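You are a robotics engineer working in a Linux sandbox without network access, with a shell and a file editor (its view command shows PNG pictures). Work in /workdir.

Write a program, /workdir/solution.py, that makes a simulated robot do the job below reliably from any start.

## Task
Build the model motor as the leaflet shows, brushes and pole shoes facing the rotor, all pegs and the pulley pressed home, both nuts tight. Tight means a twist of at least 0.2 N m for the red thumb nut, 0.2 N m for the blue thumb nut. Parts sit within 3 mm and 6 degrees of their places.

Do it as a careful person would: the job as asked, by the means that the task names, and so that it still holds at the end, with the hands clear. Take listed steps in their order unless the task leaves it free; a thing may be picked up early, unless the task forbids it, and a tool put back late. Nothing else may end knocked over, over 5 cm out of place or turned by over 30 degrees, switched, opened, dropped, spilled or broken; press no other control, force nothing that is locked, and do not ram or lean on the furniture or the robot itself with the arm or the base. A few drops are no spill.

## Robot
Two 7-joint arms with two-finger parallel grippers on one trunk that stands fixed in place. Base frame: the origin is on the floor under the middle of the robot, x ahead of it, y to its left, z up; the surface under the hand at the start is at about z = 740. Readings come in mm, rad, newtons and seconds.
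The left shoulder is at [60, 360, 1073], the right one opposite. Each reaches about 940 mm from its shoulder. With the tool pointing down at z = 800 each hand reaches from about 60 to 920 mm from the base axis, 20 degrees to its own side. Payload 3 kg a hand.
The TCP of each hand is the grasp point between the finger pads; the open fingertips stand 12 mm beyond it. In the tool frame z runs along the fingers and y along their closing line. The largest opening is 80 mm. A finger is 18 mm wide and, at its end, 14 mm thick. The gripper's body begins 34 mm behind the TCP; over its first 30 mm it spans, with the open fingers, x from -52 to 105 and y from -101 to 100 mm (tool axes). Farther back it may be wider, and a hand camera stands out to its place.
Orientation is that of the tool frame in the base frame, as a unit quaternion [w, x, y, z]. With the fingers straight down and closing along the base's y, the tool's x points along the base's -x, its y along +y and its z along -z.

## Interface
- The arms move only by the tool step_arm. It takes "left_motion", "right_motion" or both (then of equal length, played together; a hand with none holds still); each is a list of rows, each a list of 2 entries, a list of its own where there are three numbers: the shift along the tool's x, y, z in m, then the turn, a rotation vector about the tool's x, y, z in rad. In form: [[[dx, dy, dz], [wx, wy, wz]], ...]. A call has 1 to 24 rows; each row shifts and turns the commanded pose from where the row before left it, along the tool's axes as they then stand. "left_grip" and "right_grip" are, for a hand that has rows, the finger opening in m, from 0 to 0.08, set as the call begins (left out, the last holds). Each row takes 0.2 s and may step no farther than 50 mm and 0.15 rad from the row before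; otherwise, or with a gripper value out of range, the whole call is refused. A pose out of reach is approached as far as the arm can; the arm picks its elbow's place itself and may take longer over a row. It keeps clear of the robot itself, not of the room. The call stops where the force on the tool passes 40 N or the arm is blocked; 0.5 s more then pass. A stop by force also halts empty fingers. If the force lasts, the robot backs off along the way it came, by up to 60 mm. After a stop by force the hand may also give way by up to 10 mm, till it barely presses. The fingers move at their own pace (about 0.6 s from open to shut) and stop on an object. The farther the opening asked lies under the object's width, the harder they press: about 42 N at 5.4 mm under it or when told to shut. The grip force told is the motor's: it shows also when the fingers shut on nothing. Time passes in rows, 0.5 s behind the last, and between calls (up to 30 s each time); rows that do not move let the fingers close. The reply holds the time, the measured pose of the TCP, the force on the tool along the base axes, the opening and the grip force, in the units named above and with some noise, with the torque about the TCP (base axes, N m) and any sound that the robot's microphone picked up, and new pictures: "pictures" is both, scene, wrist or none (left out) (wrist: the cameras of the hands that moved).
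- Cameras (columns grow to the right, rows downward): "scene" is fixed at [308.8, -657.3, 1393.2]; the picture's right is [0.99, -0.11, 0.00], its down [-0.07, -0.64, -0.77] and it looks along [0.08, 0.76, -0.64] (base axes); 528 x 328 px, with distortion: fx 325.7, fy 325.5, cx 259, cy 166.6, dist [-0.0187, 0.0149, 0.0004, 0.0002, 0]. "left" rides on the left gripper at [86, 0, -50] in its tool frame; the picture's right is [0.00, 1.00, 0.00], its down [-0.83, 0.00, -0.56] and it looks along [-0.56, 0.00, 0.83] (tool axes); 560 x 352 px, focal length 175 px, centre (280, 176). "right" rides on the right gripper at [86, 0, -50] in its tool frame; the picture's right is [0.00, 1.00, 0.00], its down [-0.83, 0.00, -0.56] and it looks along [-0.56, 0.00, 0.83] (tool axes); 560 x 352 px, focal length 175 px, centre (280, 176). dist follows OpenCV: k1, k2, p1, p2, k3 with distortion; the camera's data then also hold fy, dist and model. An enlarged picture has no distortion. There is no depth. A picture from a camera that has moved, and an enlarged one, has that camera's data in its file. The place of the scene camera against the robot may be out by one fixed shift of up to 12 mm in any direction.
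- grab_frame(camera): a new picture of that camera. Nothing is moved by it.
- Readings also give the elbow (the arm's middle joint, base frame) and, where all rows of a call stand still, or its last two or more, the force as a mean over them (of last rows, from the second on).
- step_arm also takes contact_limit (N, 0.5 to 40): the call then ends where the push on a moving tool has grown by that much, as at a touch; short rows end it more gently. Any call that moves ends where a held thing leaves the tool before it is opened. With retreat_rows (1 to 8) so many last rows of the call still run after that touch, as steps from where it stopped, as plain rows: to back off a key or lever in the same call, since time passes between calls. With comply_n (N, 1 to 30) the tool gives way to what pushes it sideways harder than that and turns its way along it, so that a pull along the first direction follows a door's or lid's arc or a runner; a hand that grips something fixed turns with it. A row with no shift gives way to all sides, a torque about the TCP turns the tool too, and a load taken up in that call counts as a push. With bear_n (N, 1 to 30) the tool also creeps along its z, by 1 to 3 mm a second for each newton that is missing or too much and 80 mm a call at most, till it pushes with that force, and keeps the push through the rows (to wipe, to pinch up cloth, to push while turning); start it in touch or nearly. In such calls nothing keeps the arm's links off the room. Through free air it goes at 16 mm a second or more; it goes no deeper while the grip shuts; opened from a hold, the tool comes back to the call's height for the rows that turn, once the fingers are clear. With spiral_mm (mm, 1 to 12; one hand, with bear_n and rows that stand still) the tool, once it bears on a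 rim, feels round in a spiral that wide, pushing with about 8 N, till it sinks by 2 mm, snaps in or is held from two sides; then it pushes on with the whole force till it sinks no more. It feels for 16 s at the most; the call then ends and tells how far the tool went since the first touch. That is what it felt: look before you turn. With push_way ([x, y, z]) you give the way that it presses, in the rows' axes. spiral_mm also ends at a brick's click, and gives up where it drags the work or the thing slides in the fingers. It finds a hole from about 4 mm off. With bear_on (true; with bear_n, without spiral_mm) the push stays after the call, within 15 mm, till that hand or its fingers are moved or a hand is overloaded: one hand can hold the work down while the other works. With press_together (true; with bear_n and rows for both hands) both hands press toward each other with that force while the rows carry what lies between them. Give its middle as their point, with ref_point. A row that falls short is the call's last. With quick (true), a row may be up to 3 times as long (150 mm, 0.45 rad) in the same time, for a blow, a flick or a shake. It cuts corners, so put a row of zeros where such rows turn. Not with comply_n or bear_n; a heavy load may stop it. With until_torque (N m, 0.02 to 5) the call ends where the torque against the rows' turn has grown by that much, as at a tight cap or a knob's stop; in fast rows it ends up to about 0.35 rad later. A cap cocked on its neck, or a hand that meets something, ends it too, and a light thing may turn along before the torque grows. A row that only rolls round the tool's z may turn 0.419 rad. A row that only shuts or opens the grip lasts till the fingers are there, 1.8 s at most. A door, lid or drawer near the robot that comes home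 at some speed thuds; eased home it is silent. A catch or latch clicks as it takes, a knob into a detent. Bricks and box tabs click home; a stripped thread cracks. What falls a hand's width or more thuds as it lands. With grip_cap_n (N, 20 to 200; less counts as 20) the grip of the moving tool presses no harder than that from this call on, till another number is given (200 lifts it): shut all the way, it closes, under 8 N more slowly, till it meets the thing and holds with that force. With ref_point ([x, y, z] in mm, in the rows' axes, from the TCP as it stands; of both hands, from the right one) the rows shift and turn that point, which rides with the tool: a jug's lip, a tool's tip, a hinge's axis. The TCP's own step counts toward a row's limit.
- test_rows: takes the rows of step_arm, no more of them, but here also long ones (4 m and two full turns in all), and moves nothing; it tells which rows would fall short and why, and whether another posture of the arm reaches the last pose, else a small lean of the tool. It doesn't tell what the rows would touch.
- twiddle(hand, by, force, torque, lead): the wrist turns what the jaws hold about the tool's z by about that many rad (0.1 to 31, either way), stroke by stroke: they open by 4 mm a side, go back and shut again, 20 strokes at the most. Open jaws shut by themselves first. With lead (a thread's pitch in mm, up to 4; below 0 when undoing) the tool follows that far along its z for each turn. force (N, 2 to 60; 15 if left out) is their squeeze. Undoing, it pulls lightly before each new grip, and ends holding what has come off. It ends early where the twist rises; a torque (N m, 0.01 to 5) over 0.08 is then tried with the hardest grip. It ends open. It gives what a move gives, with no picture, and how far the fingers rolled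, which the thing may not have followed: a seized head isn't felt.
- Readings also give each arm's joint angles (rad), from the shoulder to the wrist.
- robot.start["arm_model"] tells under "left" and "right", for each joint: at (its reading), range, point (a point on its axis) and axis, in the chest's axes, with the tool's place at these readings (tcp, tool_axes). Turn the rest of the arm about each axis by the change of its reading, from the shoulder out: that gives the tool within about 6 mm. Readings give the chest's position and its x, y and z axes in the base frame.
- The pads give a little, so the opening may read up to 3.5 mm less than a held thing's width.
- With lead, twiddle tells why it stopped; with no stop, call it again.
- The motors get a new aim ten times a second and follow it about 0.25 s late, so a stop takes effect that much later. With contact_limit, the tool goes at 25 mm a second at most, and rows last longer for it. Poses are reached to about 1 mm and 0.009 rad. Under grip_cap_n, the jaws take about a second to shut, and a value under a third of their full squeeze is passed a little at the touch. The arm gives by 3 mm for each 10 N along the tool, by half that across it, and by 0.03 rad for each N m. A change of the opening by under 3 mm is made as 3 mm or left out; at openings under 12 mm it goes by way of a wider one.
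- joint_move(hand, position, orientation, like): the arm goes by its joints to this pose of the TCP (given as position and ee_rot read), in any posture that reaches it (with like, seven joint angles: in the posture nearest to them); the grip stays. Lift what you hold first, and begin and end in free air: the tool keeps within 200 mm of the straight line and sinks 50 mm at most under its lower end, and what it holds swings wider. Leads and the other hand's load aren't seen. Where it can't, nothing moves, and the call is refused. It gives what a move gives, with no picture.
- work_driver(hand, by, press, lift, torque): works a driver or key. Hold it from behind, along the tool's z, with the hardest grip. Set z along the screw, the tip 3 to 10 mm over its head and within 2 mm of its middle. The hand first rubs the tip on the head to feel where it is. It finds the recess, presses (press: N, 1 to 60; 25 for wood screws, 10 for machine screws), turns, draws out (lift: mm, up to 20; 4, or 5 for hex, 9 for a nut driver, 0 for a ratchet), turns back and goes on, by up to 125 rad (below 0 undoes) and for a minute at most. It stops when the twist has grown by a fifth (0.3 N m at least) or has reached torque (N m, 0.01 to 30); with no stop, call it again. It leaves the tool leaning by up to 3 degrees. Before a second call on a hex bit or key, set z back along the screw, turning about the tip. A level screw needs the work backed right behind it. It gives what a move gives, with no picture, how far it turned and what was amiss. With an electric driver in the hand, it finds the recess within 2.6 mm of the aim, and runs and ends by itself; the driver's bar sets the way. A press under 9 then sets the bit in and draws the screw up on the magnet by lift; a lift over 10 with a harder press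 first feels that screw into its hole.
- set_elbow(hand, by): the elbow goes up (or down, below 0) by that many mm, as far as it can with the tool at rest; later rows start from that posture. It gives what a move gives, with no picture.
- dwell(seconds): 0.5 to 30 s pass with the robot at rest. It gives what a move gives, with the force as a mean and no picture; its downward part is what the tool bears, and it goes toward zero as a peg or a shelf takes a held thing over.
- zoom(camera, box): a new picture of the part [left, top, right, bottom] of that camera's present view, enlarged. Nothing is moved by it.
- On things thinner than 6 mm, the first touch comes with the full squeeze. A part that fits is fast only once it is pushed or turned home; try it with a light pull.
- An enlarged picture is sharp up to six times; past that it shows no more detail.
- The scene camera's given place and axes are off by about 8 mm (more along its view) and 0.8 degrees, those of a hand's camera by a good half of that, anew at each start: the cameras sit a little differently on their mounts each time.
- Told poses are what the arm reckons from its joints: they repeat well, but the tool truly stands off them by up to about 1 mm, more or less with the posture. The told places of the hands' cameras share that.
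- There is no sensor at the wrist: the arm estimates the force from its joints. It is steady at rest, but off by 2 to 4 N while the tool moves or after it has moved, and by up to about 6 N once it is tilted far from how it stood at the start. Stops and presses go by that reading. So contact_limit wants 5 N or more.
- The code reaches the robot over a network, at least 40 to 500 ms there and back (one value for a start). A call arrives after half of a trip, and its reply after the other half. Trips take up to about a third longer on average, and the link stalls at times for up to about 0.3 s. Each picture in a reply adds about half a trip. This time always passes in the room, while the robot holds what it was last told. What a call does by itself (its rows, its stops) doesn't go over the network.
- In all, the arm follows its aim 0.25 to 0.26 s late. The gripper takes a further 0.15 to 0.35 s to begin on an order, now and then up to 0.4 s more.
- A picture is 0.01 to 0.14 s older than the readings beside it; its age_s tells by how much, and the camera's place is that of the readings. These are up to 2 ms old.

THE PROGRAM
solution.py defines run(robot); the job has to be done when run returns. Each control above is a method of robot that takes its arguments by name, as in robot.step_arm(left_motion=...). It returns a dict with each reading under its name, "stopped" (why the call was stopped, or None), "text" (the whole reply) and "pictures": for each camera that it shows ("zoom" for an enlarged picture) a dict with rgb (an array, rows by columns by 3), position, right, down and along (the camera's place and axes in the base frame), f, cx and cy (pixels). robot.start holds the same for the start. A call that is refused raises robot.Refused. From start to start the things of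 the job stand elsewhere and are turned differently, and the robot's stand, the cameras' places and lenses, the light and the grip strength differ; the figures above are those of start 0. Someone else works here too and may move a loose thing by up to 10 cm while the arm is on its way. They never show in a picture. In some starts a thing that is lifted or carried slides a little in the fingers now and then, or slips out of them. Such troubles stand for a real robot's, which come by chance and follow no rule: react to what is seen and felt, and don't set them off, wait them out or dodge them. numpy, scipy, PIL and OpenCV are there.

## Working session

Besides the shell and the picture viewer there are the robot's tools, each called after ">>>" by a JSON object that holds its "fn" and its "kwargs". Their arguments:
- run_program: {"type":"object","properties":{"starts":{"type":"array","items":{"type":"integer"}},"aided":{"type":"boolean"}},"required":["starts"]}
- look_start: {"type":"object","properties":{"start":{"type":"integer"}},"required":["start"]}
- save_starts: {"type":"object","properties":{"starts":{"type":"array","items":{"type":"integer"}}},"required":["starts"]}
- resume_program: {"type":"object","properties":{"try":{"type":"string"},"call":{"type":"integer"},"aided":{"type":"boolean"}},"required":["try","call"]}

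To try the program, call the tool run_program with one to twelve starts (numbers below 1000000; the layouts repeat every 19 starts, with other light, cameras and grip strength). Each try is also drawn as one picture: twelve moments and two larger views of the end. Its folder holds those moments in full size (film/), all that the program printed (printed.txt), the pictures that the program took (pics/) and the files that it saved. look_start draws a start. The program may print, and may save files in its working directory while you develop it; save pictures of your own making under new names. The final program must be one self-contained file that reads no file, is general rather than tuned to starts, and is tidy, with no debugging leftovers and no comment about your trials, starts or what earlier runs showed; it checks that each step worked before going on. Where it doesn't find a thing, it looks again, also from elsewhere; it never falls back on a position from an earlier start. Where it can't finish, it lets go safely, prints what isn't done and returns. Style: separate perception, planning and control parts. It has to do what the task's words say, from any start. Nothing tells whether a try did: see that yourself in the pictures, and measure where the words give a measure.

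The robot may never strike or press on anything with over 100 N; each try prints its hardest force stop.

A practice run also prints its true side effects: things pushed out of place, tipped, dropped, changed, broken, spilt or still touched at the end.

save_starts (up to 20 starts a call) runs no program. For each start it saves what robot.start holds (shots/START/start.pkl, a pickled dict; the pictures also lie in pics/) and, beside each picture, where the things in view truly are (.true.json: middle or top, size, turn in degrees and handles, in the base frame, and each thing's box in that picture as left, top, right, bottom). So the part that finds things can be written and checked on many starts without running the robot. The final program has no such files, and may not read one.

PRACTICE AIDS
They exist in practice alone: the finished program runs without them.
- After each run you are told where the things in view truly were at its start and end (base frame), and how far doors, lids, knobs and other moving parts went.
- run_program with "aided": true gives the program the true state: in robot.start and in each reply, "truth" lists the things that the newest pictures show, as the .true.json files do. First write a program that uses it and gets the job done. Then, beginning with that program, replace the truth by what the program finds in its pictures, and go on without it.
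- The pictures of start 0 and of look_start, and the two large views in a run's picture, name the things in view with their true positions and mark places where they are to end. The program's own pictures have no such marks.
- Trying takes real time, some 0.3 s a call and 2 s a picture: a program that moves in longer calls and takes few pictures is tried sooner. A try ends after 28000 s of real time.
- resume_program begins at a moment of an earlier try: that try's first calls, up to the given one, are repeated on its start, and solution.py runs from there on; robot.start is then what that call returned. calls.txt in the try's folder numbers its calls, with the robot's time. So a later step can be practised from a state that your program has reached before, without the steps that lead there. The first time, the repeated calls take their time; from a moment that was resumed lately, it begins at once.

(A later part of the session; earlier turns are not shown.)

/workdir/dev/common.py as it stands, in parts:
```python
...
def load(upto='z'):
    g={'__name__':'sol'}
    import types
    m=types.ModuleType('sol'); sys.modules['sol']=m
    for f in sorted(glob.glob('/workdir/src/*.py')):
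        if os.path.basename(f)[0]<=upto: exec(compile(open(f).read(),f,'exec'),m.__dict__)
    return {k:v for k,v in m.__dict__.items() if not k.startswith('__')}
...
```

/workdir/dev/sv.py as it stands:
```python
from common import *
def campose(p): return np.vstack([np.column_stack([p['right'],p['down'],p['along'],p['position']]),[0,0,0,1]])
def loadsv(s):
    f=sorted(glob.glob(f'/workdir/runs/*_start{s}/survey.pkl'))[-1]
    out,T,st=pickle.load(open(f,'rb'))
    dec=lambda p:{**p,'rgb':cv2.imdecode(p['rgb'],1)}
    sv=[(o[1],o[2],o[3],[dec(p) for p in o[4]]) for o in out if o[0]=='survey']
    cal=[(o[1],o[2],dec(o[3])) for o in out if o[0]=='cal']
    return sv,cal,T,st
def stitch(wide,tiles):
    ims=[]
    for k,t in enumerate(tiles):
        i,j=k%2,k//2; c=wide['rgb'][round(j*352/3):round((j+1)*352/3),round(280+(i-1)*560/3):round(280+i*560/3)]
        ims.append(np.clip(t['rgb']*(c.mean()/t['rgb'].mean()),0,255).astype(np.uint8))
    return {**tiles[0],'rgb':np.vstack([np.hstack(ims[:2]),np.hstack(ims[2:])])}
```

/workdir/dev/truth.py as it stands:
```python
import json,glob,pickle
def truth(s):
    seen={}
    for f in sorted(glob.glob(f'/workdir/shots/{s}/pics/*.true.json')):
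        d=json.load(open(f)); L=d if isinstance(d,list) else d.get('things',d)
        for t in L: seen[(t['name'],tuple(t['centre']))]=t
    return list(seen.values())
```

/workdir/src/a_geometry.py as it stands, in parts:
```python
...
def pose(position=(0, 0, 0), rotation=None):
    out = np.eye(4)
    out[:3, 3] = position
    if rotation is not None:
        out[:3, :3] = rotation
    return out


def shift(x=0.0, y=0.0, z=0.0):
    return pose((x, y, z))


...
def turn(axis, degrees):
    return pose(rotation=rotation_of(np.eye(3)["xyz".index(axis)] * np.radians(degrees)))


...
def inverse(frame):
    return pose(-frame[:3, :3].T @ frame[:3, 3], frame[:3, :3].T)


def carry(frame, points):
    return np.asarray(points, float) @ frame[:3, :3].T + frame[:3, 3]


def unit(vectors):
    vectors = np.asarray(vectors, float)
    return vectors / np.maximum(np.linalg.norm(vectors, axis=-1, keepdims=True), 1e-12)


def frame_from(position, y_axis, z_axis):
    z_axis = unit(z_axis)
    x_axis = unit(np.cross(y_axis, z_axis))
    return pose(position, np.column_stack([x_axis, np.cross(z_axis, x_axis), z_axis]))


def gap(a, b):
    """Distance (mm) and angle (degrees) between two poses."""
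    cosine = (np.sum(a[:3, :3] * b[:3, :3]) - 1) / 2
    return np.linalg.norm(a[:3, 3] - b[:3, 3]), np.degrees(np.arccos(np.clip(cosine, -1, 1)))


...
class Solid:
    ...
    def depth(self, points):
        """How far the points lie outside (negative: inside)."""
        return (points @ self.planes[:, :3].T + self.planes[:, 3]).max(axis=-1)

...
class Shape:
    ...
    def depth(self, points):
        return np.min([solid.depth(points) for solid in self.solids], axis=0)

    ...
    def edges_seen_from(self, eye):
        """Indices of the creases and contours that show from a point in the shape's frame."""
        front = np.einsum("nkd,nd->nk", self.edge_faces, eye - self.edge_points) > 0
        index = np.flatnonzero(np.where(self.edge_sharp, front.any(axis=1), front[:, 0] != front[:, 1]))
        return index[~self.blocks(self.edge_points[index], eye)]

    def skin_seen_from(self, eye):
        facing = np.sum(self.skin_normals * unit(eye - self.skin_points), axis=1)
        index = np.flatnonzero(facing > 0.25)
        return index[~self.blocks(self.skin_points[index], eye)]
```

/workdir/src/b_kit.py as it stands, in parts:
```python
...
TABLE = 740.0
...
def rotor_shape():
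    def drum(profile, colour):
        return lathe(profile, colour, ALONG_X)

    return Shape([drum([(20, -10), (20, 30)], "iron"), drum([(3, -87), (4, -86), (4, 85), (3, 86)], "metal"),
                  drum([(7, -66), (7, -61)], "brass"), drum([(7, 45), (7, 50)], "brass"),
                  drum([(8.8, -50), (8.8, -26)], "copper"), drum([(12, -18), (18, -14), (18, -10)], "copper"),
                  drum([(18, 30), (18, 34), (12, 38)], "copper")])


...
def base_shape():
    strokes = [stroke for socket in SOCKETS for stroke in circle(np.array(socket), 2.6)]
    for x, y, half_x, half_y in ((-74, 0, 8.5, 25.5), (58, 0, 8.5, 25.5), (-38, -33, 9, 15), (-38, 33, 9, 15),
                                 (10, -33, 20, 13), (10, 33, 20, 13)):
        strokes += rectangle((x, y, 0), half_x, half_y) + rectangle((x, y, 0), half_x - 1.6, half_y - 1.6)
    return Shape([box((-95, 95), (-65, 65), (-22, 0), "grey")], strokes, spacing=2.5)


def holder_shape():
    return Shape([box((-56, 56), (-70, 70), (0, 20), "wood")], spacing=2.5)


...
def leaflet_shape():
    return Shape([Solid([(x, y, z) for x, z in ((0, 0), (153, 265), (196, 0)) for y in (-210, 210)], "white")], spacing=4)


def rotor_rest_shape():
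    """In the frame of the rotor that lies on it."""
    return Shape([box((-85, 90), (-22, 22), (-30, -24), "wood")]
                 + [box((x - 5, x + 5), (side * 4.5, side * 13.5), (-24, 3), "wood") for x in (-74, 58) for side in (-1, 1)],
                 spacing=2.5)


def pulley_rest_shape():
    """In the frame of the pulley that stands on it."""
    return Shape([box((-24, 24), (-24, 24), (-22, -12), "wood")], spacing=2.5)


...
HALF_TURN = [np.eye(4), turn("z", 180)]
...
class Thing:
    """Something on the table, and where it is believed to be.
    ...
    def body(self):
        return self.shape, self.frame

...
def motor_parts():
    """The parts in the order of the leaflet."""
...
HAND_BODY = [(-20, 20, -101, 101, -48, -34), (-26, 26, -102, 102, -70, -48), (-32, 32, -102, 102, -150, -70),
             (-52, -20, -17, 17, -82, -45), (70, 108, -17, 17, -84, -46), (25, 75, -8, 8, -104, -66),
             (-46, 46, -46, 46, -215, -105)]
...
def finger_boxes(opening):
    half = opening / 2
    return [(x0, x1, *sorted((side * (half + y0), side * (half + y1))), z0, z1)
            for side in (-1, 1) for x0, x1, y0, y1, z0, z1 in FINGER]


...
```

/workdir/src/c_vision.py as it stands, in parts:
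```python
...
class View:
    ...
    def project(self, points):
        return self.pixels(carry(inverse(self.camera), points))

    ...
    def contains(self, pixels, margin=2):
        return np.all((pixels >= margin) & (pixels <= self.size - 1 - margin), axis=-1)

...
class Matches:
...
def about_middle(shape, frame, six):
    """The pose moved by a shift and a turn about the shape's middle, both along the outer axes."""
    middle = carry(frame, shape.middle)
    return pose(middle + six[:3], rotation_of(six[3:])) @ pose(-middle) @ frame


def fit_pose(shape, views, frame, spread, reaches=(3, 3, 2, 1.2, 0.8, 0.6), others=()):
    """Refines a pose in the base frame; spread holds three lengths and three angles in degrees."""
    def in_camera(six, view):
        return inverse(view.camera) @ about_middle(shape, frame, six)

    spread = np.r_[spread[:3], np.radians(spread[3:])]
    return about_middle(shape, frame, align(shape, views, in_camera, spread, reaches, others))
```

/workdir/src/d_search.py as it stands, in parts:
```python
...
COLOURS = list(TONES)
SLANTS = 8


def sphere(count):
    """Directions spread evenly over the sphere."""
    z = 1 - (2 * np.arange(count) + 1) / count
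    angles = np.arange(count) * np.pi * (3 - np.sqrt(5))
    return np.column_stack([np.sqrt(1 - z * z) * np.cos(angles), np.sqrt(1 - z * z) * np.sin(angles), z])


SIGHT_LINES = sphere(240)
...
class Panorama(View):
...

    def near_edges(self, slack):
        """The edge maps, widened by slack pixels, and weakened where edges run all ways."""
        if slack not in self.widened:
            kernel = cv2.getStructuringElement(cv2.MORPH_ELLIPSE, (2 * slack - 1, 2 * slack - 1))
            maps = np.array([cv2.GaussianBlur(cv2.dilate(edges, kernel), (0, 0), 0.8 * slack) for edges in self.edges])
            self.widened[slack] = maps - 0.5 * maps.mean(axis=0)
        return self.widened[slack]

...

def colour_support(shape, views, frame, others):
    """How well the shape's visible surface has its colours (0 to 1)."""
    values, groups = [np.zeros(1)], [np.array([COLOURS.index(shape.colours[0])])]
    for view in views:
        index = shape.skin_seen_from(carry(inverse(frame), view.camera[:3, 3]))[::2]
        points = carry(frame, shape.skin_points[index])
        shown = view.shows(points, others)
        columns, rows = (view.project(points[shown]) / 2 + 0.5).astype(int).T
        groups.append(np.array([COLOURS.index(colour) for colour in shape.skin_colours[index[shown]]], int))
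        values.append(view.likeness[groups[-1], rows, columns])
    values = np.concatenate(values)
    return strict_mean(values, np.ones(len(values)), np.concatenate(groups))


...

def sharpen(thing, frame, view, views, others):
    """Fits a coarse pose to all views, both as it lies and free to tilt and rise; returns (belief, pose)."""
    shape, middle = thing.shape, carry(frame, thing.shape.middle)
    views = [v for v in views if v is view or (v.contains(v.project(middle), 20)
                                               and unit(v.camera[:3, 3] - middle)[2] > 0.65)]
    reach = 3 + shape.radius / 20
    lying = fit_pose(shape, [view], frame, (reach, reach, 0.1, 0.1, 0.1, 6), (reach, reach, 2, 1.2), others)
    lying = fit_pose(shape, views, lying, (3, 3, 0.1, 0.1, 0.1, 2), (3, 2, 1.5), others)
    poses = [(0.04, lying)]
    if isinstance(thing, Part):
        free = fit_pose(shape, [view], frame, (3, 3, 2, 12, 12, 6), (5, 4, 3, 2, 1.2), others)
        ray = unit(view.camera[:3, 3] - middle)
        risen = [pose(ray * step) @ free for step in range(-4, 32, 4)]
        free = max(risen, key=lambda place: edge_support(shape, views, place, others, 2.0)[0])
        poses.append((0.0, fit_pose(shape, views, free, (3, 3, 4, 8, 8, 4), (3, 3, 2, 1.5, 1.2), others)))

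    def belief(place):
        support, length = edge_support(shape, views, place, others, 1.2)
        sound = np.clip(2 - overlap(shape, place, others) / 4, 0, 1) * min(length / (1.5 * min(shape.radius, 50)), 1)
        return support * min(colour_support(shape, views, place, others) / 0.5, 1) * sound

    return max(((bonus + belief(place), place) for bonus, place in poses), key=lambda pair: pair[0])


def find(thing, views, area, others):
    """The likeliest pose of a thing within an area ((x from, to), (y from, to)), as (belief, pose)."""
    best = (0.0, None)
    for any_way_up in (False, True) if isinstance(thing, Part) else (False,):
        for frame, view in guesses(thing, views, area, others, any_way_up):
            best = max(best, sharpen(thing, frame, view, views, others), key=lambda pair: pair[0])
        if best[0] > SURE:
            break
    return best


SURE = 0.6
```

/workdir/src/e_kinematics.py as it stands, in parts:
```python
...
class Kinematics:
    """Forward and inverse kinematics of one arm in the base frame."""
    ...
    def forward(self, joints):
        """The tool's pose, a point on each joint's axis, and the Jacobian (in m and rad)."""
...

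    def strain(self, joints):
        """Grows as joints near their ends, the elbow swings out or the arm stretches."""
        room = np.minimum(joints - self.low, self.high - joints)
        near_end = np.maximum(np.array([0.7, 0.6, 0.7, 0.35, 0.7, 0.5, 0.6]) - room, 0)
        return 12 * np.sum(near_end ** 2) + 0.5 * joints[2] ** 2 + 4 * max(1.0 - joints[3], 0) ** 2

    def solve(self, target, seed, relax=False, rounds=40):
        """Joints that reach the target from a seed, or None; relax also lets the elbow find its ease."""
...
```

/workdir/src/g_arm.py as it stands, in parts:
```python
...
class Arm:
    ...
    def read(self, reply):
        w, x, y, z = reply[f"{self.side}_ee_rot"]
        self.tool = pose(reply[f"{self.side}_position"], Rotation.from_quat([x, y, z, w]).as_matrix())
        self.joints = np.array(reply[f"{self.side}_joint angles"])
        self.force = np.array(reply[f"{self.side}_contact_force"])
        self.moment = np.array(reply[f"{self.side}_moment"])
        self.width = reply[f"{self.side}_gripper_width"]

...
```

View /workdir/tmp/a.png

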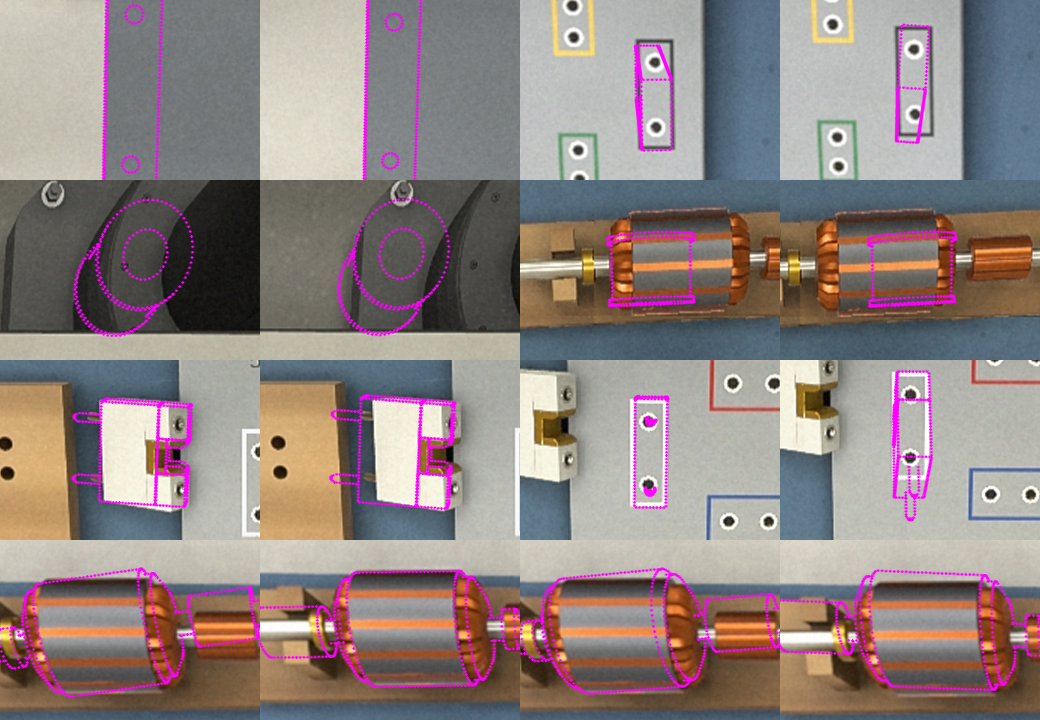

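```bash
cd /workdir && python3 - <<'E'
s=open('src/b_kit.py').read()
s=s.replace('drum([(12, -18), (18, -14), (18, -10)], "copper")','drum([(12, -18), (16.3, -15.3), (18, -13), (18, -10)], "copper")').replace('drum([(18, 30), (18, 34), (12, 38)], "copper")','drum([(18, 30), (18, 33), (16.3, 35.3), (12, 38)], "copper")')
s=s.replace('''drum([(8.8, -50), (8.8, -26)], "copper"), drum([(12, -18)''','''drum([(8.8, -50), (8.8, -26)], "copper"),
                  drum([(12, -18)''')
open('src/b_kit.py','w').write(s)
s=open('src/d_search.py').read()
a=s.index('    def near_edges')
s=s[:a]+'''    def half_pixels(self, length):
        """About how many pixels of the maps a length on the table spans."""
        return length * self.focal / 2 / (self.camera[2, 3] - TABLE)

    def near_edges(self, slack):
        """The edge maps, widened by slack mm, and weakened where edges run all ways."""
        slack = max(round(self.half_pixels(slack)), 1)
        if slack not in self.widened:
            kernel = cv2.getStructuringElement(cv2.MORPH_ELLIPSE, (2 * slack - 1, 2 * slack - 1))
            maps = np.array([cv2.GaussianBlur(cv2.dilate(edges, kernel), (0, 0), 0.8 * slack) for edges in self.edges])
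            self.widened[slack] = maps - 0.5 * maps.mean(axis=0)
        return self.widened[slack]

    def promise(self, shape):
        """High where the shape's colours and edges of several slants come together."""
        reach = self.half_pixels(min(shape.radius, 60))
        promise = cv2.GaussianBlur(self.likeness[COLOURS.index(shape.colours[0])], (0, 0), reach / 5)
        for colour in {"brass", "copper"}.intersection(shape.colours):
            patches = cv2.blur(self.likeness[COLOURS.index(colour)], (3, 3))
            promise *= 0.1 + np.minimum(cv2.dilate(patches, np.ones((int(2 * reach),) * 2)), 0.6)
        slants = np.array([cv2.blur(edges, (int(2.2 * reach),) * 2) for edges in self.edges]).clip(0)
        return promise * np.minimum(np.sqrt(np.max(slants[:SLANTS // 2] * slants[SLANTS // 2:], axis=0)), 0.025)

    def look_up(self, maps, layers, in_camera):
        scale = self.focal / 2 / np.maximum(in_camera[..., 2], 1)
        column, row = (np.clip(in_camera[..., k] * scale + (self.centre[k] / 2 + 0.5), 0, maps.shape[2 - k] - 1)
                       .astype(np.int32) for k in (0, 1))
        return maps[layers, row, column].mean(axis=-1)


@functools.lru_cache(maxsize=None)
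def looks_of(shape, sight_line):
    """Edge and surface samples (about the middle) that show from one of the sight lines, and how telling they are."""
    eye = shape.middle + 400 * SIGHT_LINES[sight_line]
    edges, skin = shape.edges_seen_from(eye), shape.skin_seen_from(eye)
    edges = edges if len(edges) else np.arange(len(shape.edge_points))
    lengths = np.cumsum(shape.edge_weights[edges] * np.linalg.norm(
        np.cross(shape.edge_tangents[edges], SIGHT_LINES[sight_line]), axis=1))
    edges = edges[np.searchsorted(lengths, (np.arange(72) + 0.5) / 72 * lengths[-1])]
    telling = (len(skin) / len(shape.skin_points)) ** 0.3
    skin = skin[np.linspace(0, len(skin) - 1, 32).astype(int)]
    return (shape.edge_points[edges] - shape.middle, shape.edge_tangents[edges], shape.skin_points[skin] - shape.middle,
            np.array([COLOURS.index(colour) for colour in shape.skin_colours[skin]]), telling)


class Templates:
    """A shape in many attitudes, as a panorama would show it near one point."""

    def __init__(self, shape, view, rotations, near):
        self.view = view
        self.eye, self.axes = view.camera[:3, 3], view.camera[:3, :3]
        sight_lines = np.argmax((unit(self.eye - near) @ rotations) @ SIGHT_LINES.T, axis=1)
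        *samples, self.colours, self.telling = map(np.array, zip(*(looks_of(shape, k) for k in sight_lines)))
        self.edges, tangents, self.skin = (np.float32(rows @ rotations.transpose(0, 2, 1) @ self.axes) for rows in samples)
        seen = self.edges + (near - self.eye) @ self.axes
        along = view.pixels(seen + tangents) - view.pixels(seen)
        self.slants = np.rint(np.arctan2(along[..., 0], -along[..., 1]) / np.pi * SLANTS).astype(int) % SLANTS

    def scores(self, attitudes, middles, slack, stride=1):
        """How well edges and colours agree, for pairs of an attitude's index and a place of the middle."""
        view, middles = self.view, np.float32((middles - self.eye) @ self.axes)[:, None]
        some = attitudes, slice(None, None, stride)
        edges = view.look_up(view.near_edges(slack), self.slants[some], middles + self.edges[some])
        colours = view.look_up(view.likeness, self.colours[some], middles + self.skin[some])
        return edges * (0.2 + colours) * self.telling[attitudes]


def attitudes_of(thing, rests, step):
    """Rotations for all headings of the rests, without look-alikes, and the middle's height for each."""
    twins = np.array(thing.twins)[:, :3, :3]
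    rotations, heights = np.empty((0, 3, 3)), []
    for up, lift in rests:
        upright = frame_from((0, 0, 0), Y if abs(up @ Y) < 0.9 else X, up)[:3, :3].T
        height = TABLE + lift - np.min((thing.shape.corners - thing.shape.middle) @ up)
        for degrees in np.arange(0, 360, step):
            rotation = turn("z", degrees)[:3, :3] @ upright
            traces = rotations.reshape(-1, 9) @ (rotation @ twins).reshape(-1, 9).T
            if np.all(traces < 1 + 2 * np.cos(np.radians(0.8 * step))):
                rotations = np.vstack([rotations, rotation[None]])
                heights.append(height)
    return rotations, np.array(heights)


def scan(shape, view, spots, rotations, heights, slack):
    """Tries the shape in every attitude on the sight lines to some neighbouring spots; gives (score, pose) pairs."""
    eye = view.camera[:3, 3]
    middles = eye + (spots - eye) * ((heights[:, None] - eye[2]) / (spots[:, 2] - eye[2]))[..., None]
    templates = Templates(shape, view, rotations, middles.mean(axis=(0, 1)))
    attitude, spot = np.indices(middles.shape[:2]).reshape(2, -1)
    for stride, keep in ((5, len(spot) // 25 + 100), (1, 30)):
        scores = templates.scores(attitude, middles[attitude, spot], slack, stride)
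        best = np.argsort(-scores)[:keep]
        attitude, spot, scores = attitude[best], spot[best], scores[best]
    return [(score, pose(middles[a, s], rotations[a]) @ pose(-shape.middle)) for score, a, s in zip(scores, attitude, spot)]


def likely_spots(shape, views, area, others, step, count):
    """Free spots of the area where the shape might lie, each with the view that looks most steeply on it."""
    xs, ys = (np.arange(low, high, step) for low, high in area)
    spots = np.stack([*np.meshgrid(xs, ys), np.full((len(ys), len(xs)), TABLE + 10)], axis=-1).reshape(-1, 3)
    steepness, promise = np.zeros((2, len(views), len(spots)))
    for k, view in enumerate(views):
        pixels = view.project(spots)
        whole = view.contains(pixels, 2 * view.half_pixels(min(shape.radius, 60)))
        steepness[k] = unit(view.camera[:3, 3] - spots)[:, 2] * (0.5 * view.contains(pixels) + whole)
        inside = np.flatnonzero(steepness[k] > 0)
        if len(inside):
            promise[k, inside] = view.promise(shape)[tuple((pixels[inside, ::-1] / 2).astype(int).T)]
    chosen = steepness.argmax(axis=0)
    promise = promise[chosen, np.arange(len(spots))]
    order = np.argsort(-promise)
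    order = order[promise[order] > 0.02 * promise.max()]
    for other, frame in others:
        near = np.linalg.norm(spots[order] - carry(frame, other.middle), axis=1) < other.radius + 10
        near[near] = other.depth(carry(inverse(frame), spots[order[near]] - (0, 0, 3))) < -1
        order = order[~near]
    return spots[order[:count]], chosen[order[:count]]


def same_pose(thing, a, b, distance, degrees):
    return (np.linalg.norm(carry(a, thing.shape.middle) - carry(b, thing.shape.middle)) < distance
            and any(gap(a @ twin, b)[1] < degrees for twin in thing.twins))


def guesses(thing, views, area, others, any_way_up):
    """The best distinct coarse poses of a thing, each with the view that gave it."""
    shape = thing.shape
    slack = np.clip(shape.radius / 22, 1.5, 5) + any_way_up
    step = np.clip(np.degrees(3 * slack / shape.radius), 16 if any_way_up else 4, 20)
    rests = [(up, 0) for up in sphere(int(40000 / step ** 2))] if any_way_up else thing.rests
    rotations, heights = attitudes_of(thing, rests, step)
    taken = [body for body in others if not (any_way_up and body[0].colours[0] in ("wood", "grey"))]
    spots, chosen = likely_spots(shape, views, area, taken, 1.0 + 1.3 * slack, 1500000 // len(rotations))
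    cells = np.column_stack([chosen, spots[:, :2] // 70])
    found = []
    for cell in np.unique(cells, axis=0):
        view, here = views[int(cell[0])], spots[np.all(cells == cell, axis=1)]
        found += [(score, frame, view) for score, frame in scan(shape, view, here, rotations, heights, slack)]
    found.sort(key=lambda entry: -entry[0])
    kept = []
    for score, frame, view in found:
        if len(kept) < (10 if any_way_up else 6) and score > 0.55 * found[0][0] and not any(
                same_pose(thing, frame, other, 6 * slack, 30) for other, _ in kept):
            kept.append((frame, view))
    return kept


def climb(shape, views, frame, steps, count=200):
    """Improves a coarse pose by trying ever smaller random changes; the rows of steps span them."""
    random = np.random.default_rng(0)
    for size in 0.7 ** np.arange(7):
        changes = size * random.normal(size=(count, len(steps))) @ steps
        middle = carry(frame, shape.middle)
        rotations = Rotation.from_rotvec(changes[:, 3:]).as_matrix() @ frame[:3, :3]
        scores = sum(Templates(shape, view, rotations, middle).scores(np.arange(count), middle + changes[:, :3], 3 * size)
                     for view in views)
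        frame = about_middle(shape, frame, changes[np.argsort(-scores)[:count // 25]].mean(axis=0))
    return frame


'''+s[s.index('def colour_support'):]
a=s.index('def sharpen'); b=s.index('    def belief')
s=s[:a]+'''def sharpen(thing, frame, view, views, others):
    """Fits a coarse pose to all views, both as it lies and free to tilt and rise; gives (belief, pose)."""
    shape, middle = thing.shape, carry(frame, thing.shape.middle)
    views = [v for v in views if v is view or (v.contains(v.project(middle), 20)
                                               and unit(v.camera[:3, 3] - middle)[2] > 0.65)]
    steps = np.diag([3, 3, 1, 0.2, 0.2, min(6 / shape.radius, 0.15)])
    lying = climb(shape, views, frame, steps[[0, 1, 5]], 100)
    poses = [(0.04, fit_pose(shape, views, lying, (2, 2, 0.1, 0.1, 0.1, 2), (3, 2, 1.2), others))]
    if isinstance(thing, Part):
        ray = unit(view.camera[:3, 3] - middle)
        free = climb(shape, views, pose(7 * ray) @ frame, np.vstack([steps, [*(9 * ray), 0, 0, 0]]))
        poses.append((0.0, fit_pose(shape, views, free, (2, 2, 3, 5, 5, 3), (3, 2, 1.5, 1.2), others)))

'''+s[b:]
open('src/d_search.py','w').write(s)
E
cd dev; (python3 det.py 14 13 > ../tmp/o1 2>&1 & python3 det.py 1 4 > ../tmp/o2 2>&1; wait); grep -v "^left\|^right\|^views" ../tmp/o1 | head -14; grep -v "^left\|^right\|^views" ../tmp/o2 | head -12; grep -h "bridge\|red pole" ../tmp/o1 ../tmp/o2 | tail -4
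```

```text
base 0.45 [501.92 -99.97 750.97] -90.18781486631707 1.2
6.084019673580974 [([808.0, -88.0, 873.0], -84.0)]
leaflet 0.80 [807.9 -87.9 872.3] up [-0. -0.  1.] (0s)
holder 0.91 (0s); holder 0.90 [  -0.2 -409.8    0.1] up [-0. -0.  1.] (0s)
rotor 0.67 (1s); red pole shoe 0.77 (1s); blue pole shoe 0.66 (2s); bridge 0.85 (1s); black post 0.70 (1s); white post 0.68 (2s); yellow brush holder 0.72 (1s); green brush holder 0.72 (1s); black cap 0.75 (2s); white cap 0.85 (2s); first coil 0.83 (1s); second coil 0.80 (0s); pulley 0.68 (1s); red nut 0.92 (0s); blue nut 0.87 (0s); 
base 0.57 [445.07 -51.67 751.01] -89.71878572031783 1.2
-10.258932143955724 [([766.0, -92.0, 873.0], -101.0)]
leaflet 0.69 [760.1 -92.2 872.4] up [-0.  0.  1.] (0s)
holder 0.83 [-0.6 -2.8 -0.1] up [ 0. -0.  1.] (0s)
holder 0.72 [  28.  -426.9   -0.1] up [-0. -0.  1.] (0s)
rotor 0.54 [-0.9 -2.3 -0. ] up [-0.  0.  1.] (4s)
red pole shoe 0.53 [-0.7 -2.6 -0.5] up [0.01 0.91 0.4 ] (6s)
blue pole shoe 0.56 [-4.7 -2.6  0.5] up [-0.   -0.99  0.14] (7s)
bridge 0.88 [-1.4 -2.4 -0. ] up [ 0. -0.  1.] (2s)
base 0.45 [495.32  46.08 751.09] -90.879523872871 1.2
-6.603341610853761 [([821.0, 79.0, 873.0], -97.0)]
leaflet 0.77 [819.7  79.  872.4] up [-0. -0.  1.] (0s)
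holder 0.88 [ -0.8 409.7   0.1] up [0. 0. 1.] (0s)
holder 0.86 (0s); rotor 0.66 (1s); red pole shoe 0.76 (1s); blue pole shoe 0.67 (2s); bridge 0.78 (1s); black post 0.65 (1s); white post 0.58 [-0.1  0.3  0.1] up [1. 0. 0.] (5s)
yellow brush holder 0.71 (1s); green brush holder 0.75 (1s); black cap 0.65 (2s); white cap 0.69 (1s); first coil 0.86 (0s); second coil 0.77 (0s); pulley 0.69 (1s); red nut 0.92 (0s); blue nut 0.74 (0s); 
base 0.55 [ 451.09 -155.84  750.72] -90.14175804287332 1.5
-0.20607442582649502 [([755.0, -16.0, 873.0], -90.0)]
leaflet 0.69 [755.4 -17.  872.5] up [0. 0. 1.] (1s)
holder 0.96 [   1.3 -414.    -0.2] up [0. 0. 1.] (0s)
holder 0.67 [-0.3 -3.9 -0.1] up [0. 0. 1.] (0s)
rotor 0.55 [ 1.3 -4.7 -4.7] up [0.03 0.1  0.99] (5s)
bridge 0.88 [-1.4 -2.4 -0. ] up [ 0. -0.  1.] (2s)
holder 0.86 (0s); rotor 0.66 (1s); red pole shoe 0.76 (1s); blue pole shoe 0.67 (2s); bridge 0.78 (1s); black post 0.65 (1s); white post 0.58 [-0.1  0.3  0.1] up [1. 0. 0.] (5s)
red pole shoe 0.79 [ 2.7 -0.4 -0.2] up [ 0.  1. -0.] (1s)
bridge 0.57 [ 2.7 -0.4 -0.1] up [ 0. -0.  1.] (5s)
```

```bash
cd /workdir && python3 - <<'E'
s=open('src/d_search.py').read()
s=s.replace('''    return best


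SURE = 0.6
''','''    return best
''').replace('SLANTS = 8\n','SLANTS = 8\nSURE = 0.55\n')
open('src/d_search.py','w').write(s)
s=open('src/e_kinematics.py').read()
s=s.replace('''    def strain(self''','''    def limb(self, joints):
        """Points along the forearm and the wrist."""
        elbow, wrist, flange = self.forward(joints)[1][[3, 5, 6]]
        return np.vstack([np.linspace(elbow, wrist, 6), flange])

    def strain(self''')
open('src/e_kinematics.py','w').write(s)
E
cat > src/f_planner.py <<'E'


BODY_MARGIN = 4.0
LIMB_RADIUS = 70.0
JAW_PLAY = 8.0
BOX_CORNERS = np.array(list(itertools.product((-1, 1), repeat=3)))


@functools.lru_cache(maxsize=None)
def hand_boxes(opening):
    """Middles and half sizes of the hand's boxes; the six of the fingers come first."""
    ranges = np.vstack([finger_boxes(opening), np.add(HAND_BODY, (-BODY_MARGIN, BODY_MARGIN) * 3)]).reshape(-1, 3, 2)
    return ranges.mean(axis=2), np.diff(ranges, axis=2)[..., 0] / 2


def room_for(boxes, tool, points, enough=8.0):
    """The least distance from boxes in the tool's frame to the points, up to enough."""
    middles, halves = boxes
    local = (points - tool[:3, 3]) @ tool[:3, :3]
    local = local[local[:, 2] < (middles + halves)[:, 2].max() + enough]
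    local = local[np.all(np.abs(local[:, :2]) < (np.abs(middles) + halves)[:, :2].max(axis=0) + enough, axis=1)]
    outside = np.maximum(np.abs(local[:, None] - middles) - halves, 0)
    return np.sqrt(np.einsum("nbd,nbd->nb", outside, outside).min(initial=enough ** 2))


def lowest_points(boxes, tool):
    middles, halves = boxes
    return tool[2, 3] + middles @ tool[2, :3] - halves @ np.abs(tool[2, :3])


def clears_table(tool, opening):
    heights = lowest_points(hand_boxes(opening), tool) - TABLE
    return heights[:6].min() > 1.2 and heights[6:].min() > 12


def hands_apart(one, others):
    """How far apart at least the two hands are, for one grasp and several others on the same part."""
    (middles, halves), relative = hand_boxes(one.opening), inverse(one.tool) @ np.array([g.tool for g in others])
    other_middles, other_halves = np.array([hand_boxes(g.opening) for g in others]).transpose(1, 0, 2, 3)
    rotations = relative[:, :3, :3]
    offsets = (other_middles @ rotations.transpose(0, 2, 1) + relative[:, None, :3, 3])[:, None] - middles[:, None]
    along_one = np.abs(offsets) - halves[:, None] - (other_halves @ np.abs(rotations).transpose(0, 2, 1))[:, None]
    along_other = np.abs(offsets @ rotations[:, None]) - other_halves[:, None] - (halves @ np.abs(rotations))[:, :, None]
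    return np.maximum(along_one, along_other).max(axis=3).min(axis=(1, 2))


def tilt_of(tool):
    return np.degrees(np.arccos(np.clip(-tool[2, 2], -1, 1)))


def cramp(room):
    """The cost of having little room."""
    return 3.0 * max(1 - room / 6, 0) ** 2


@dataclass(eq=False)
class Grasp:
    """The tool's pose in a part's frame. Grasps of one family differ only by a twin of the part."""
    tool: np.ndarray
    width: float
    contact: np.ndarray
    cost: float = 0.0
    family: int = -1

    @property
    def opening(self):
        return round(self.width + JAW_PLAY)

    def moved(self, before=np.eye(4), back=0.0):
        return Grasp(before @ self.tool @ shift(z=-back), self.width, carry(before, self.contact), self.cost, self.family)


@functools.lru_cache(maxsize=None)
def grasps_of(part):
    """One grasp of each family: the pads lie well on the part, and the rest of the hand keeps off it."""
    pad = np.array([(x, 0, z) for x in (-7, -3.5, 0, 3.5, 7) for z in (-5, -1, 3, 7, 10.5)])
    shape, grasps = part.shape, []
    for point, axis, width in part.pinches:
        upright = frame_from(point, axis, X if abs(axis[2]) > 0.9 else Z)
        for degrees, back in itertools.product(range(0, 360, 15), (0, 3.5, 7, 10.5)):
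            tool = upright @ turn("y", degrees) @ shift(z=-back)
            touching = np.all([shape.depth(carry(tool, pad + side * (width / 2 - 1.8) * Y)) < 0 for side in (-1, 1)], axis=0)
            if touching.sum() < 4 or pad[touching, 2].min() > 4:
                continue
            contact = pad[touching].mean(axis=0)
            cost = 2 * max(1 - touching.sum() / 16, 0) + np.linalg.norm(contact - (0, 0, 3)) / 10
            for flipped in (tool, tool @ turn("z", 180)):
                if all(room_for(hand_boxes(width + 3), flipped @ shift(z=-step), shape.cloud[::2]) > 0.8 for step in (0, 15)):
                    grasps.append(Grasp(flipped, width, carry(tool, contact), cost, len(grasps)))
    return grasps


class Scene:
    """Where everything is believed to be."""

    def __init__(self):
        self.base = Thing("base", base_shape(), [(Z, 0)], [np.eye(4)])
        self.holders = [Thing("parts holder", holder_shape(), [(Z, 0)], HALF_TURN) for _ in range(2)]
        self.parts = motor_parts()
        self.fixtures = []

    def things(self, *without):
        things = [self.base, *self.holders, *self.fixtures, *self.parts]
        return [thing for thing in things if thing.frame is not None and thing not in without]

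    def bodies(self, *without):
        return [thing.body for thing in self.things(*without)]

    def cloud(self, near, reach, *without):
        """Points on the things that come within reach of a place."""
        points = np.vstack([np.empty((0, 3))] + [carry(thing.frame, thing.shape.cloud) for thing in self.things(*without)
                                                 if np.linalg.norm(thing.middle - near) < reach + thing.shape.radius])
        return points[(points[:, 2] > TABLE + 1) & (np.linalg.norm(points - near, axis=1) < reach)]

    def loose(self, *without):
        return [part for part in self.parts if not part.mounted and part.frame is not None and part not in without]

    def seat_of(self, part):
        return self.base.frame @ part.seat

    def move_base(self, frame):
        change = frame @ inverse(self.base.frame)
        for thing in [self.base] + [part for part in self.parts if part.mounted]:
            thing.frame = change @ thing.frame


@dataclass
class Stop:
    """A grasp of one arm on a part at one place."""
    side: str
    grasp: Grasp
    frame: np.ndarray
    joints: np.ndarray
    cost: float

    @property
    def tool(self):
        return self.frame @ self.grasp.tool


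def cheapest(candidates, complete, patience=25):
    """The best completion of (cost so far, ...) candidates; complete gives (added cost, result) or None."""
    best_cost, best = np.inf, None
    for count, (cost, *rest) in enumerate(sorted(candidates, key=lambda candidate: candidate[0])):
        if cost > best_cost - 0.1 or count > (patience if best is not None else 8 * patience):
            break
        done = complete(*rest)
        if done is not None and cost + done[0] < best_cost:
            best_cost, best = cost + done[0], done[1]
    return best_cost, best


class Planner:
    """Chooses grasps, handovers, free spots and safe ways for the arms."""

    HANDOVER_COST = 4.0

    def __init__(self, scene, kinematics):
        self.scene, self.kinematics = scene, kinematics
        self.postures = {}

    @staticmethod
    def other(side):
        return "left" if side == "right" else "right"

    def limb_is_clear(self, side, joints):
        limb = self.kinematics[side].limb(joints)
        return limb[:, 2].min() > TABLE + 60 + LIMB_RADIUS and all(
            thing.shape.depth(carry(inverse(thing.frame), limb)).min() > LIMB_RADIUS
            for thing in self.scene.fixtures if thing.corners[:, 2].max() > TABLE + 60)

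    def posture(self, side, tool):
        """(strain, joints) of a sound posture that also lets the hand draw back and up, or None."""
        key = side, *np.round(tool[:3, 3] / 2), *np.round(tool[:3, :3].ravel(), 2)
        if key not in self.postures:
            kinematics, self.postures[key] = self.kinematics[side], None
            joints = kinematics.posture(tool) if np.linalg.norm(tool[:3, 3] - kinematics.points[0]) < 950 else None
            if joints is not None and self.limb_is_clear(side, joints):
                drawn = kinematics.solve(shift(z=40) @ tool @ shift(z=-70), joints)
                if drawn is not None:
                    self.postures[key] = max(kinematics.strain(joints), 0.7 * kinematics.strain(drawn)), joints
        return self.postures[key]

    def stop(self, side, grasp, frame):
        posture = self.posture(side, frame @ grasp.tool)
        return None if posture is None or posture[0] > 6 else Stop(side, grasp, frame, posture[1], posture[0])

    def pick_options(self, part, *without):
        """(cost, grasp) for the ways of taking a part from where it lies."""
        options = []
        for twin, grasp in itertools.product(part.twins, grasps_of(part)):
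            tool = part.frame @ twin @ grasp.tool
            if tilt_of(tool) < 46 and clears_table(tool, grasp.opening):
                lever = np.linalg.norm((part.frame @ twin)[:2, :3] @ (grasp.contact - part.shape.skin_points.mean(axis=0)))
                options.append((grasp.cost + (tilt_of(tool) / 25) ** 2 + lever / 20, grasp.moved(twin)))
        cloud = self.scene.cloud(part.middle, 250, part, *without)
        roomy = []
        for cost, grasp in sorted(options, key=lambda option: option[0]):
            room = min(room_for(hand_boxes(grasp.opening), part.frame @ grasp.tool @ shift(z=-back), cloud)
                       for back in (0, 14))
            if room > 0.8:
                roomy.append((cost + cramp(room), grasp))
                if len(roomy) == 150:
                    break
        return roomy

    def placing_cost(self, part, grasp, seat, cloud, limit=36):
        """What it costs to bring a part home with this grasp, or None if the hand does not fit."""
        tool = seat @ grasp.tool
        if tilt_of(tool) > (limit / 4 if part.fit == "screwed" else limit) or not clears_table(tool, grasp.opening):
            return None
        on_the_way = (tool, pose(-part.travel * seat[:3, :3] @ part.way) @ tool, tool @ shift(z=-15))
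        room = min(room_for(hand_boxes(grasp.opening), place, cloud) for place in on_the_way)
        lever = np.linalg.norm(np.cross(grasp.contact - part.shape.skin_points.mean(axis=0), part.way))
        return None if room < 0.8 else 1.5 * grasp.cost + (tilt_of(tool) / 18) ** 2 + lever / 10 + cramp(room)

    def place_options(self, part, *without):
        """(cost, grasp, seat) for the ways of bringing a part home."""
        seat = self.scene.seat_of(part)
        cloud = self.scene.cloud(seat[:3, 3], 250, part, *without)
        options = [(self.placing_cost(part, grasp.moved(twin), seat, cloud), grasp.moved(twin), seat)
                   for twin, grasp in itertools.product(part.twins, grasps_of(part))
                   if (seat @ twin @ grasp.tool)[2, 2] < -0.8]
        return [option for option in options if option[0] is not None]

    def placing(self, part, side, grasp):
        """The best Stop at which an arm brings the part home as it holds it, or None."""
        seat = self.scene.seat_of(part)
        cloud = self.scene.cloud(seat[:3, 3], 250, part)
        costs = [(self.placing_cost(part, grasp.moved(twin), seat, cloud, 48), twin) for twin in part.twins]

        def complete(twin):
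            stop = self.stop(side, grasp, seat @ twin)
            return stop and (stop.cost, stop)

        return cheapest([pair for pair in costs if pair[0] is not None], complete)[1]

    def meeting(self, part, side, giving, taking):
        """Stops of the giving and the taking arm at which they can both hold the part, or None."""
        grasps = {side: giving, self.other(side): taking}
        left, right = grasps["left"].tool[:3, 2], grasps["right"].tool[:3, 2]
        facing = left @ right < -0.8
        across = unit(right - left + 1e-3 * grasps["left"].tool[:3, 0])
        down = giving.tool[:3, 0] if left @ right < -0.99 else left + right
        level = frame_from((0, 0, 0), across, across * (across @ down) - down)
        level = inverse(pose((giving.contact + taking.contact) / 2) @ level)
        base = self.scene.base.middle
        spots = [(np.clip(base[0], 430, 500), np.clip(base[1] + y, -130, 130)) for y in (-170, 170)]
        spots.sort(key=lambda spot: -abs(spot[1] - base[1]))
        rolls = range(-180, 180, 45) if facing else (-50, -25, 0, 25, 50)
        candidates = [((roll / 60) ** 2 * (not facing) + (yaw / 50) ** 2, turn("z", yaw) @ turn("y", roll) @ level)
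                      for roll in rolls for yaw in (-35, 0, 35)]
        cloud = self.scene.cloud(np.r_[spots[0], TABLE + 100], 330, part)

        def complete(attitude):
            for height in (100, 130, 165, 210):
                frame = shift(*spots[0], TABLE + height) @ attitude
                if all(self.in_free_air(frame @ grasp.tool, self.boxes(grasp.opening, part, grasp), cloud)
                       for grasp in grasps.values()):
                    stops = [self.stop(name, grasp, frame) for name, grasp in grasps.items()]
                    if all(stops) and self.limbs_apart(*stops):
                        return stops[0].cost + stops[1].cost + height / 200, stops
                    if height > 140:
                        break
            return None

        return cheapest(candidates, complete, 6)

    def limbs_apart(self, one, other):
        limbs = [self.kinematics[stop.side].limb(stop.joints) for stop in (one, other)]
        return np.linalg.norm(limbs[0][:, None] - limbs[1], axis=2).min() > 2 * LIMB_RADIUS + 15

    def takeovers(self, part, giving, places):
        """(cost, grasp on the part, the same grasp at its seat) for second hands that fit beside the first."""
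        options = [(cost, grasp.moved(twin), grasp) for cost, grasp, _ in places for twin in part.twins]
        options = [option for option in options if option[1].tool[:3, 2] @ giving.tool[:3, 2] < 0.6][:600]
        rooms = np.full(len(options), 9.0)
        for first, second in ((0, 0), (0, 18), (0, 45), (18, 0), (45, 0)):
            live = np.flatnonzero(rooms > 1.5)
            if len(live):
                rooms[live] = np.minimum(rooms[live], hands_apart(
                    giving.moved(back=first), [options[k][1].moved(back=second) for k in live]))
        return [(cost + cramp(room), *rest) for (cost, *rest), room in zip(options, rooms) if room > 1.5]

    def complete_handover(self, part, side, giving, taking, homing):
        seat = self.scene.seat_of(part)
        last = [self.stop(self.other(side), homing, seat)]
        if last[0] is None:
            return None
        cost, stops = self.meeting(part, side, giving, taking)
        return stops and (cost + last[0].cost, stops)

    def handover(self, part, side, giving):
        """Stops for passing a held part to the other hand so that it can bring it home, or None."""
        places = sorted(self.place_options(part), key=lambda option: option[0])[:120]
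        return cheapest(self.takeovers(part, giving, places),
                        functools.partial(self.complete_handover, part, side, giving), 8)[1]

    def picking(self, part, *without):
        """The Stop at which to take a part so that it can be brought home, or None."""
        picks = self.pick_options(part, *without)
        places = sorted(self.place_options(part, *without), key=lambda option: option[0])
        families = {}
        for cost, grasp, seat in places:
            families.setdefault(grasp.family, []).append((cost, grasp, seat))

        def directly(side, grasp):
            first = self.stop(side, grasp, part.frame)
            if first is None:
                return None

            def complete(homing, seat):
                last = self.stop(side, homing, seat)
                return last and (last.cost, last)

            options = families[grasp.family]
            return first.cost + cheapest(options, complete, 8)[0] - options[0][0], first

        def by_handover(side, grasp, taking, homing):
            first = self.stop(side, grasp, part.frame)
            rest = first and self.complete_handover(part, side, grasp, taking, homing)
            return rest and (first.cost + rest[0], first)

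        sides = self.sides_for(part.middle)
        best = cheapest([(cost + families[grasp.family][0][0] + bias, side, grasp) for cost, grasp in picks
                         if grasp.family in families for bias, side in sides], directly)
        if picks and places and best[0] > min(cost for cost, _ in picks) + places[0][0] + self.HANDOVER_COST:
            pairs = [(cost + more + bias + self.HANDOVER_COST, side, grasp, taking, homing)
                     for cost, grasp in sorted(picks, key=lambda option: option[0])[:60]
                     for more, taking, homing in sorted(self.takeovers(part, grasp, places[:120]), key=lambda o: o[0])[:12]
                     for bias, side in sides]
            best = min(best, cheapest(pairs, by_handover), key=lambda pair: pair[0])
        return best[1]

    @staticmethod
    def sides_for(point):
        """(cost, side) of the arms that may work at a point."""
        return [(max(-sign * point[1], 0) / 150, side) for side, sign in (("left", 1), ("right", -1))
                if sign * point[1] > -260]

    @staticmethod
    def boxes(opening, part=None, grasp=None):
        """The hand's boxes, with one more for a part that it holds."""
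        middles, halves = hand_boxes(round(opening))
        if part is None:
            return middles, halves
        corners = carry(inverse(grasp.tool), part.shape.corners)
        low, high = corners.min(axis=0), corners.max(axis=0)
        return np.vstack([middles, (low + high) / 2]), np.vstack([halves, (high - low) / 2])

    @staticmethod
    def in_free_air(tool, boxes, cloud, margin=18.0):
        return lowest_points(boxes, tool).min() > TABLE + 45 and room_for(boxes, tool, cloud, margin) >= margin

    def way(self, side, joints, target, goal, boxes, cloud):
        """How far to rise before a move by the joints, and the raised end of it: (rise, pose, joints) or None."""
        kinematics = self.kinematics[side]
        here = kinematics.forward(joints)[0]
        rises = sorted(itertools.product((0, 30, 65, 110, 170, 250), repeat=2), key=lambda pair: sum(pair) + max(pair))

        @functools.lru_cache(maxsize=None)
        def raised(at_end, rise):
            tool = shift(z=rise) @ (target if at_end else here)
            return kinematics.solve(tool, goal if at_end else joints) if self.in_free_air(tool, boxes, cloud) else None

        for first, last in rises:
            ends = raised(False, first), raised(True, last)
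            if ends[0] is not None and ends[1] is not None and all(
                    self.in_free_air(shift(z=-8) @ kinematics.forward(step)[0], boxes, cloud) and self.limb_is_clear(side, step)
                    for step in np.linspace(*ends, 14)[1:-1]):
                return first, shift(z=last) @ target, ends[1]
        return None
E
cat > dev/pl.py <<'E'
from sv import *
S=load('f');globals().update(S)
def world(s):
    st=pickle.load(open(f'/workdir/shots/{s}/start.pkl','rb'))
    chest=pose(st['chest position'],np.array(st['chest axes']).T)
    K={h:Kinematics(st['arm_model'][h],chest) for h in('left','right')}
    sc=Scene(); W=pickle.load(open(f'/workdir/tmp/world{s}.pkl','rb')); hs=iter(sc.holders); P={p.name:p for p in sc.parts}
    for n,F in W:
        if n=='base': sc.base.frame=F
        elif n=='leaflet': sc.fixtures.append(Thing(n,leaflet_shape(),[],[],F))
        elif 'holder' in n and n not in P: next(hs).frame=F
        elif n in P: P[n].frame=F
    sc.fixtures+=[Thing('rest',rotor_rest_shape(),[],[],P['rotor'].frame),Thing('rest',pulley_rest_shape(),[],[],P['pulley'].frame)]
    return sc,Planner(sc,K)
def desc(st): return f"{st.side[0]} w{st.grasp.width} tcp{np.round(st.grasp.tool[:3,3],0)} tilt{tilt_of(st.tool):.0f} str{st.cost:.1f}"
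if __name__=='__main__':
  for s in sys.argv[1:]:
    sc,pl=world(int(s)); print('start',s)
    for p in sc.parts:
        t=time.time(); n=len(grasps_of(p)); t1=time.time()-t
        st=pl.picking(p); o=f'{p.name} {t1:.0f}+{time.time()-t-t1:.0f}s '
        if st is None: o+=f'NO PICK {len(pl.pick_options(p))} {len(pl.place_options(p))}'
        else:
            o+=desc(st); last=pl.placing(p,st.side,st.grasp)
            if last is None:
                h=pl.handover(p,st.side,st.grasp); o+=f' | z{h[0].tool[2,3]:.0f} t{tilt_of(h[0].tool):.0f} s{h[0].cost:.1f} t{tilt_of(h[1].tool):.0f} s{h[1].cost:.1f}'; last=pl.placing(p,h[1].side,h[1].grasp)
            o+=' | '+desc(last)
        print(o); p.mounted=True; p.frame=sc.seat_of(p)
E
cd dev; python3 - <<'E'
from pl import *
sc,pl=world(14); k=pl.kinematics['left']; t,p,_=k.forward(k.zero); print(t[:3,3]); print(p.T)
E
(python3 pl.py 14 > ../tmp/o1 2>&1 & python3 pl.py 1 > ../tmp/o2 2>&1; wait); cat ../tmp/o1 ../tmp/o2
```

```text
[ 488.81  214.7  1037.9 ]
[[  59.96   59.96  -16.25   59.56  404.5   404.5   488.81]
 [ 360.12  360.12  372.79  347.12  239.86  239.86  214.7 ]
 [1072.9  1072.9  1379.3  1399.2  1244.9  1244.9  1137.9 ]]
start 14
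black post 2+2s NO PICK 60 740
white post 1+3s NO PICK 150 684
rotor 0+1s r w40 tcp[10.  0.  4.] tilt0 str0.0 | r w40 tcp[10.  0.  4.] tilt0 str0.0
black cap 0+1s NO PICK 8 172
white cap 1+1s NO PICK 10 68
pulley 0+9s r w16 tcp[0. 0. 8.] tilt0 str0.0 | z906 t85 s0.0 t85 s0.0 | l w34 tcp[0. 0. 0.] tilt0 str0.0
yellow brush holder 0+0s NO PICK 18 34
green brush holder 0+0s NO PICK 18 36
red pole shoe 1+1s NO PICK 82 136
blue pole shoe 1+1s NO PICK 42 115
first coil 0+13s NO PICK 150 832
second coil 0+14s NO PICK 150 792
bridge 0+1s NO PICK 0 376
red nut 0+1s NO PICK 144 72
blue nut 0+2s NO PICK 134 72
start 1
black post 2+2s NO PICK 80 746
white post 1+2s NO PICK 32 722
rotor 0+1s l w40 tcp[10.  0.  4.] tilt0 str0.0 | l w40 tcp[10.  0.  4.] tilt0 str0.0
black cap 0+1s NO PICK 16 172
white cap 0+1s NO PICK 22 68
pulley 0+9s r w16 tcp[0. 0. 8.] tilt0 str0.0 | z905 t90 s0.0 t90 s0.0 | l w34 tcp[0. 0. 0.] tilt0 str0.0
yellow brush holder 0+0s NO PICK 18 36
green brush holder 0+0s NO PICK 18 36
red pole shoe 1+1s NO PICK 78 136
blue pole shoe 1+1s NO PICK 15 115
first coil 0+11s NO PICK 150 832
second coil 0+11s NO PICK 150 792
bridge 0+1s NO PICK 0 376
red nut 0+2s NO PICK 124 72
blue nut 0+1s NO PICK 84 72
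```

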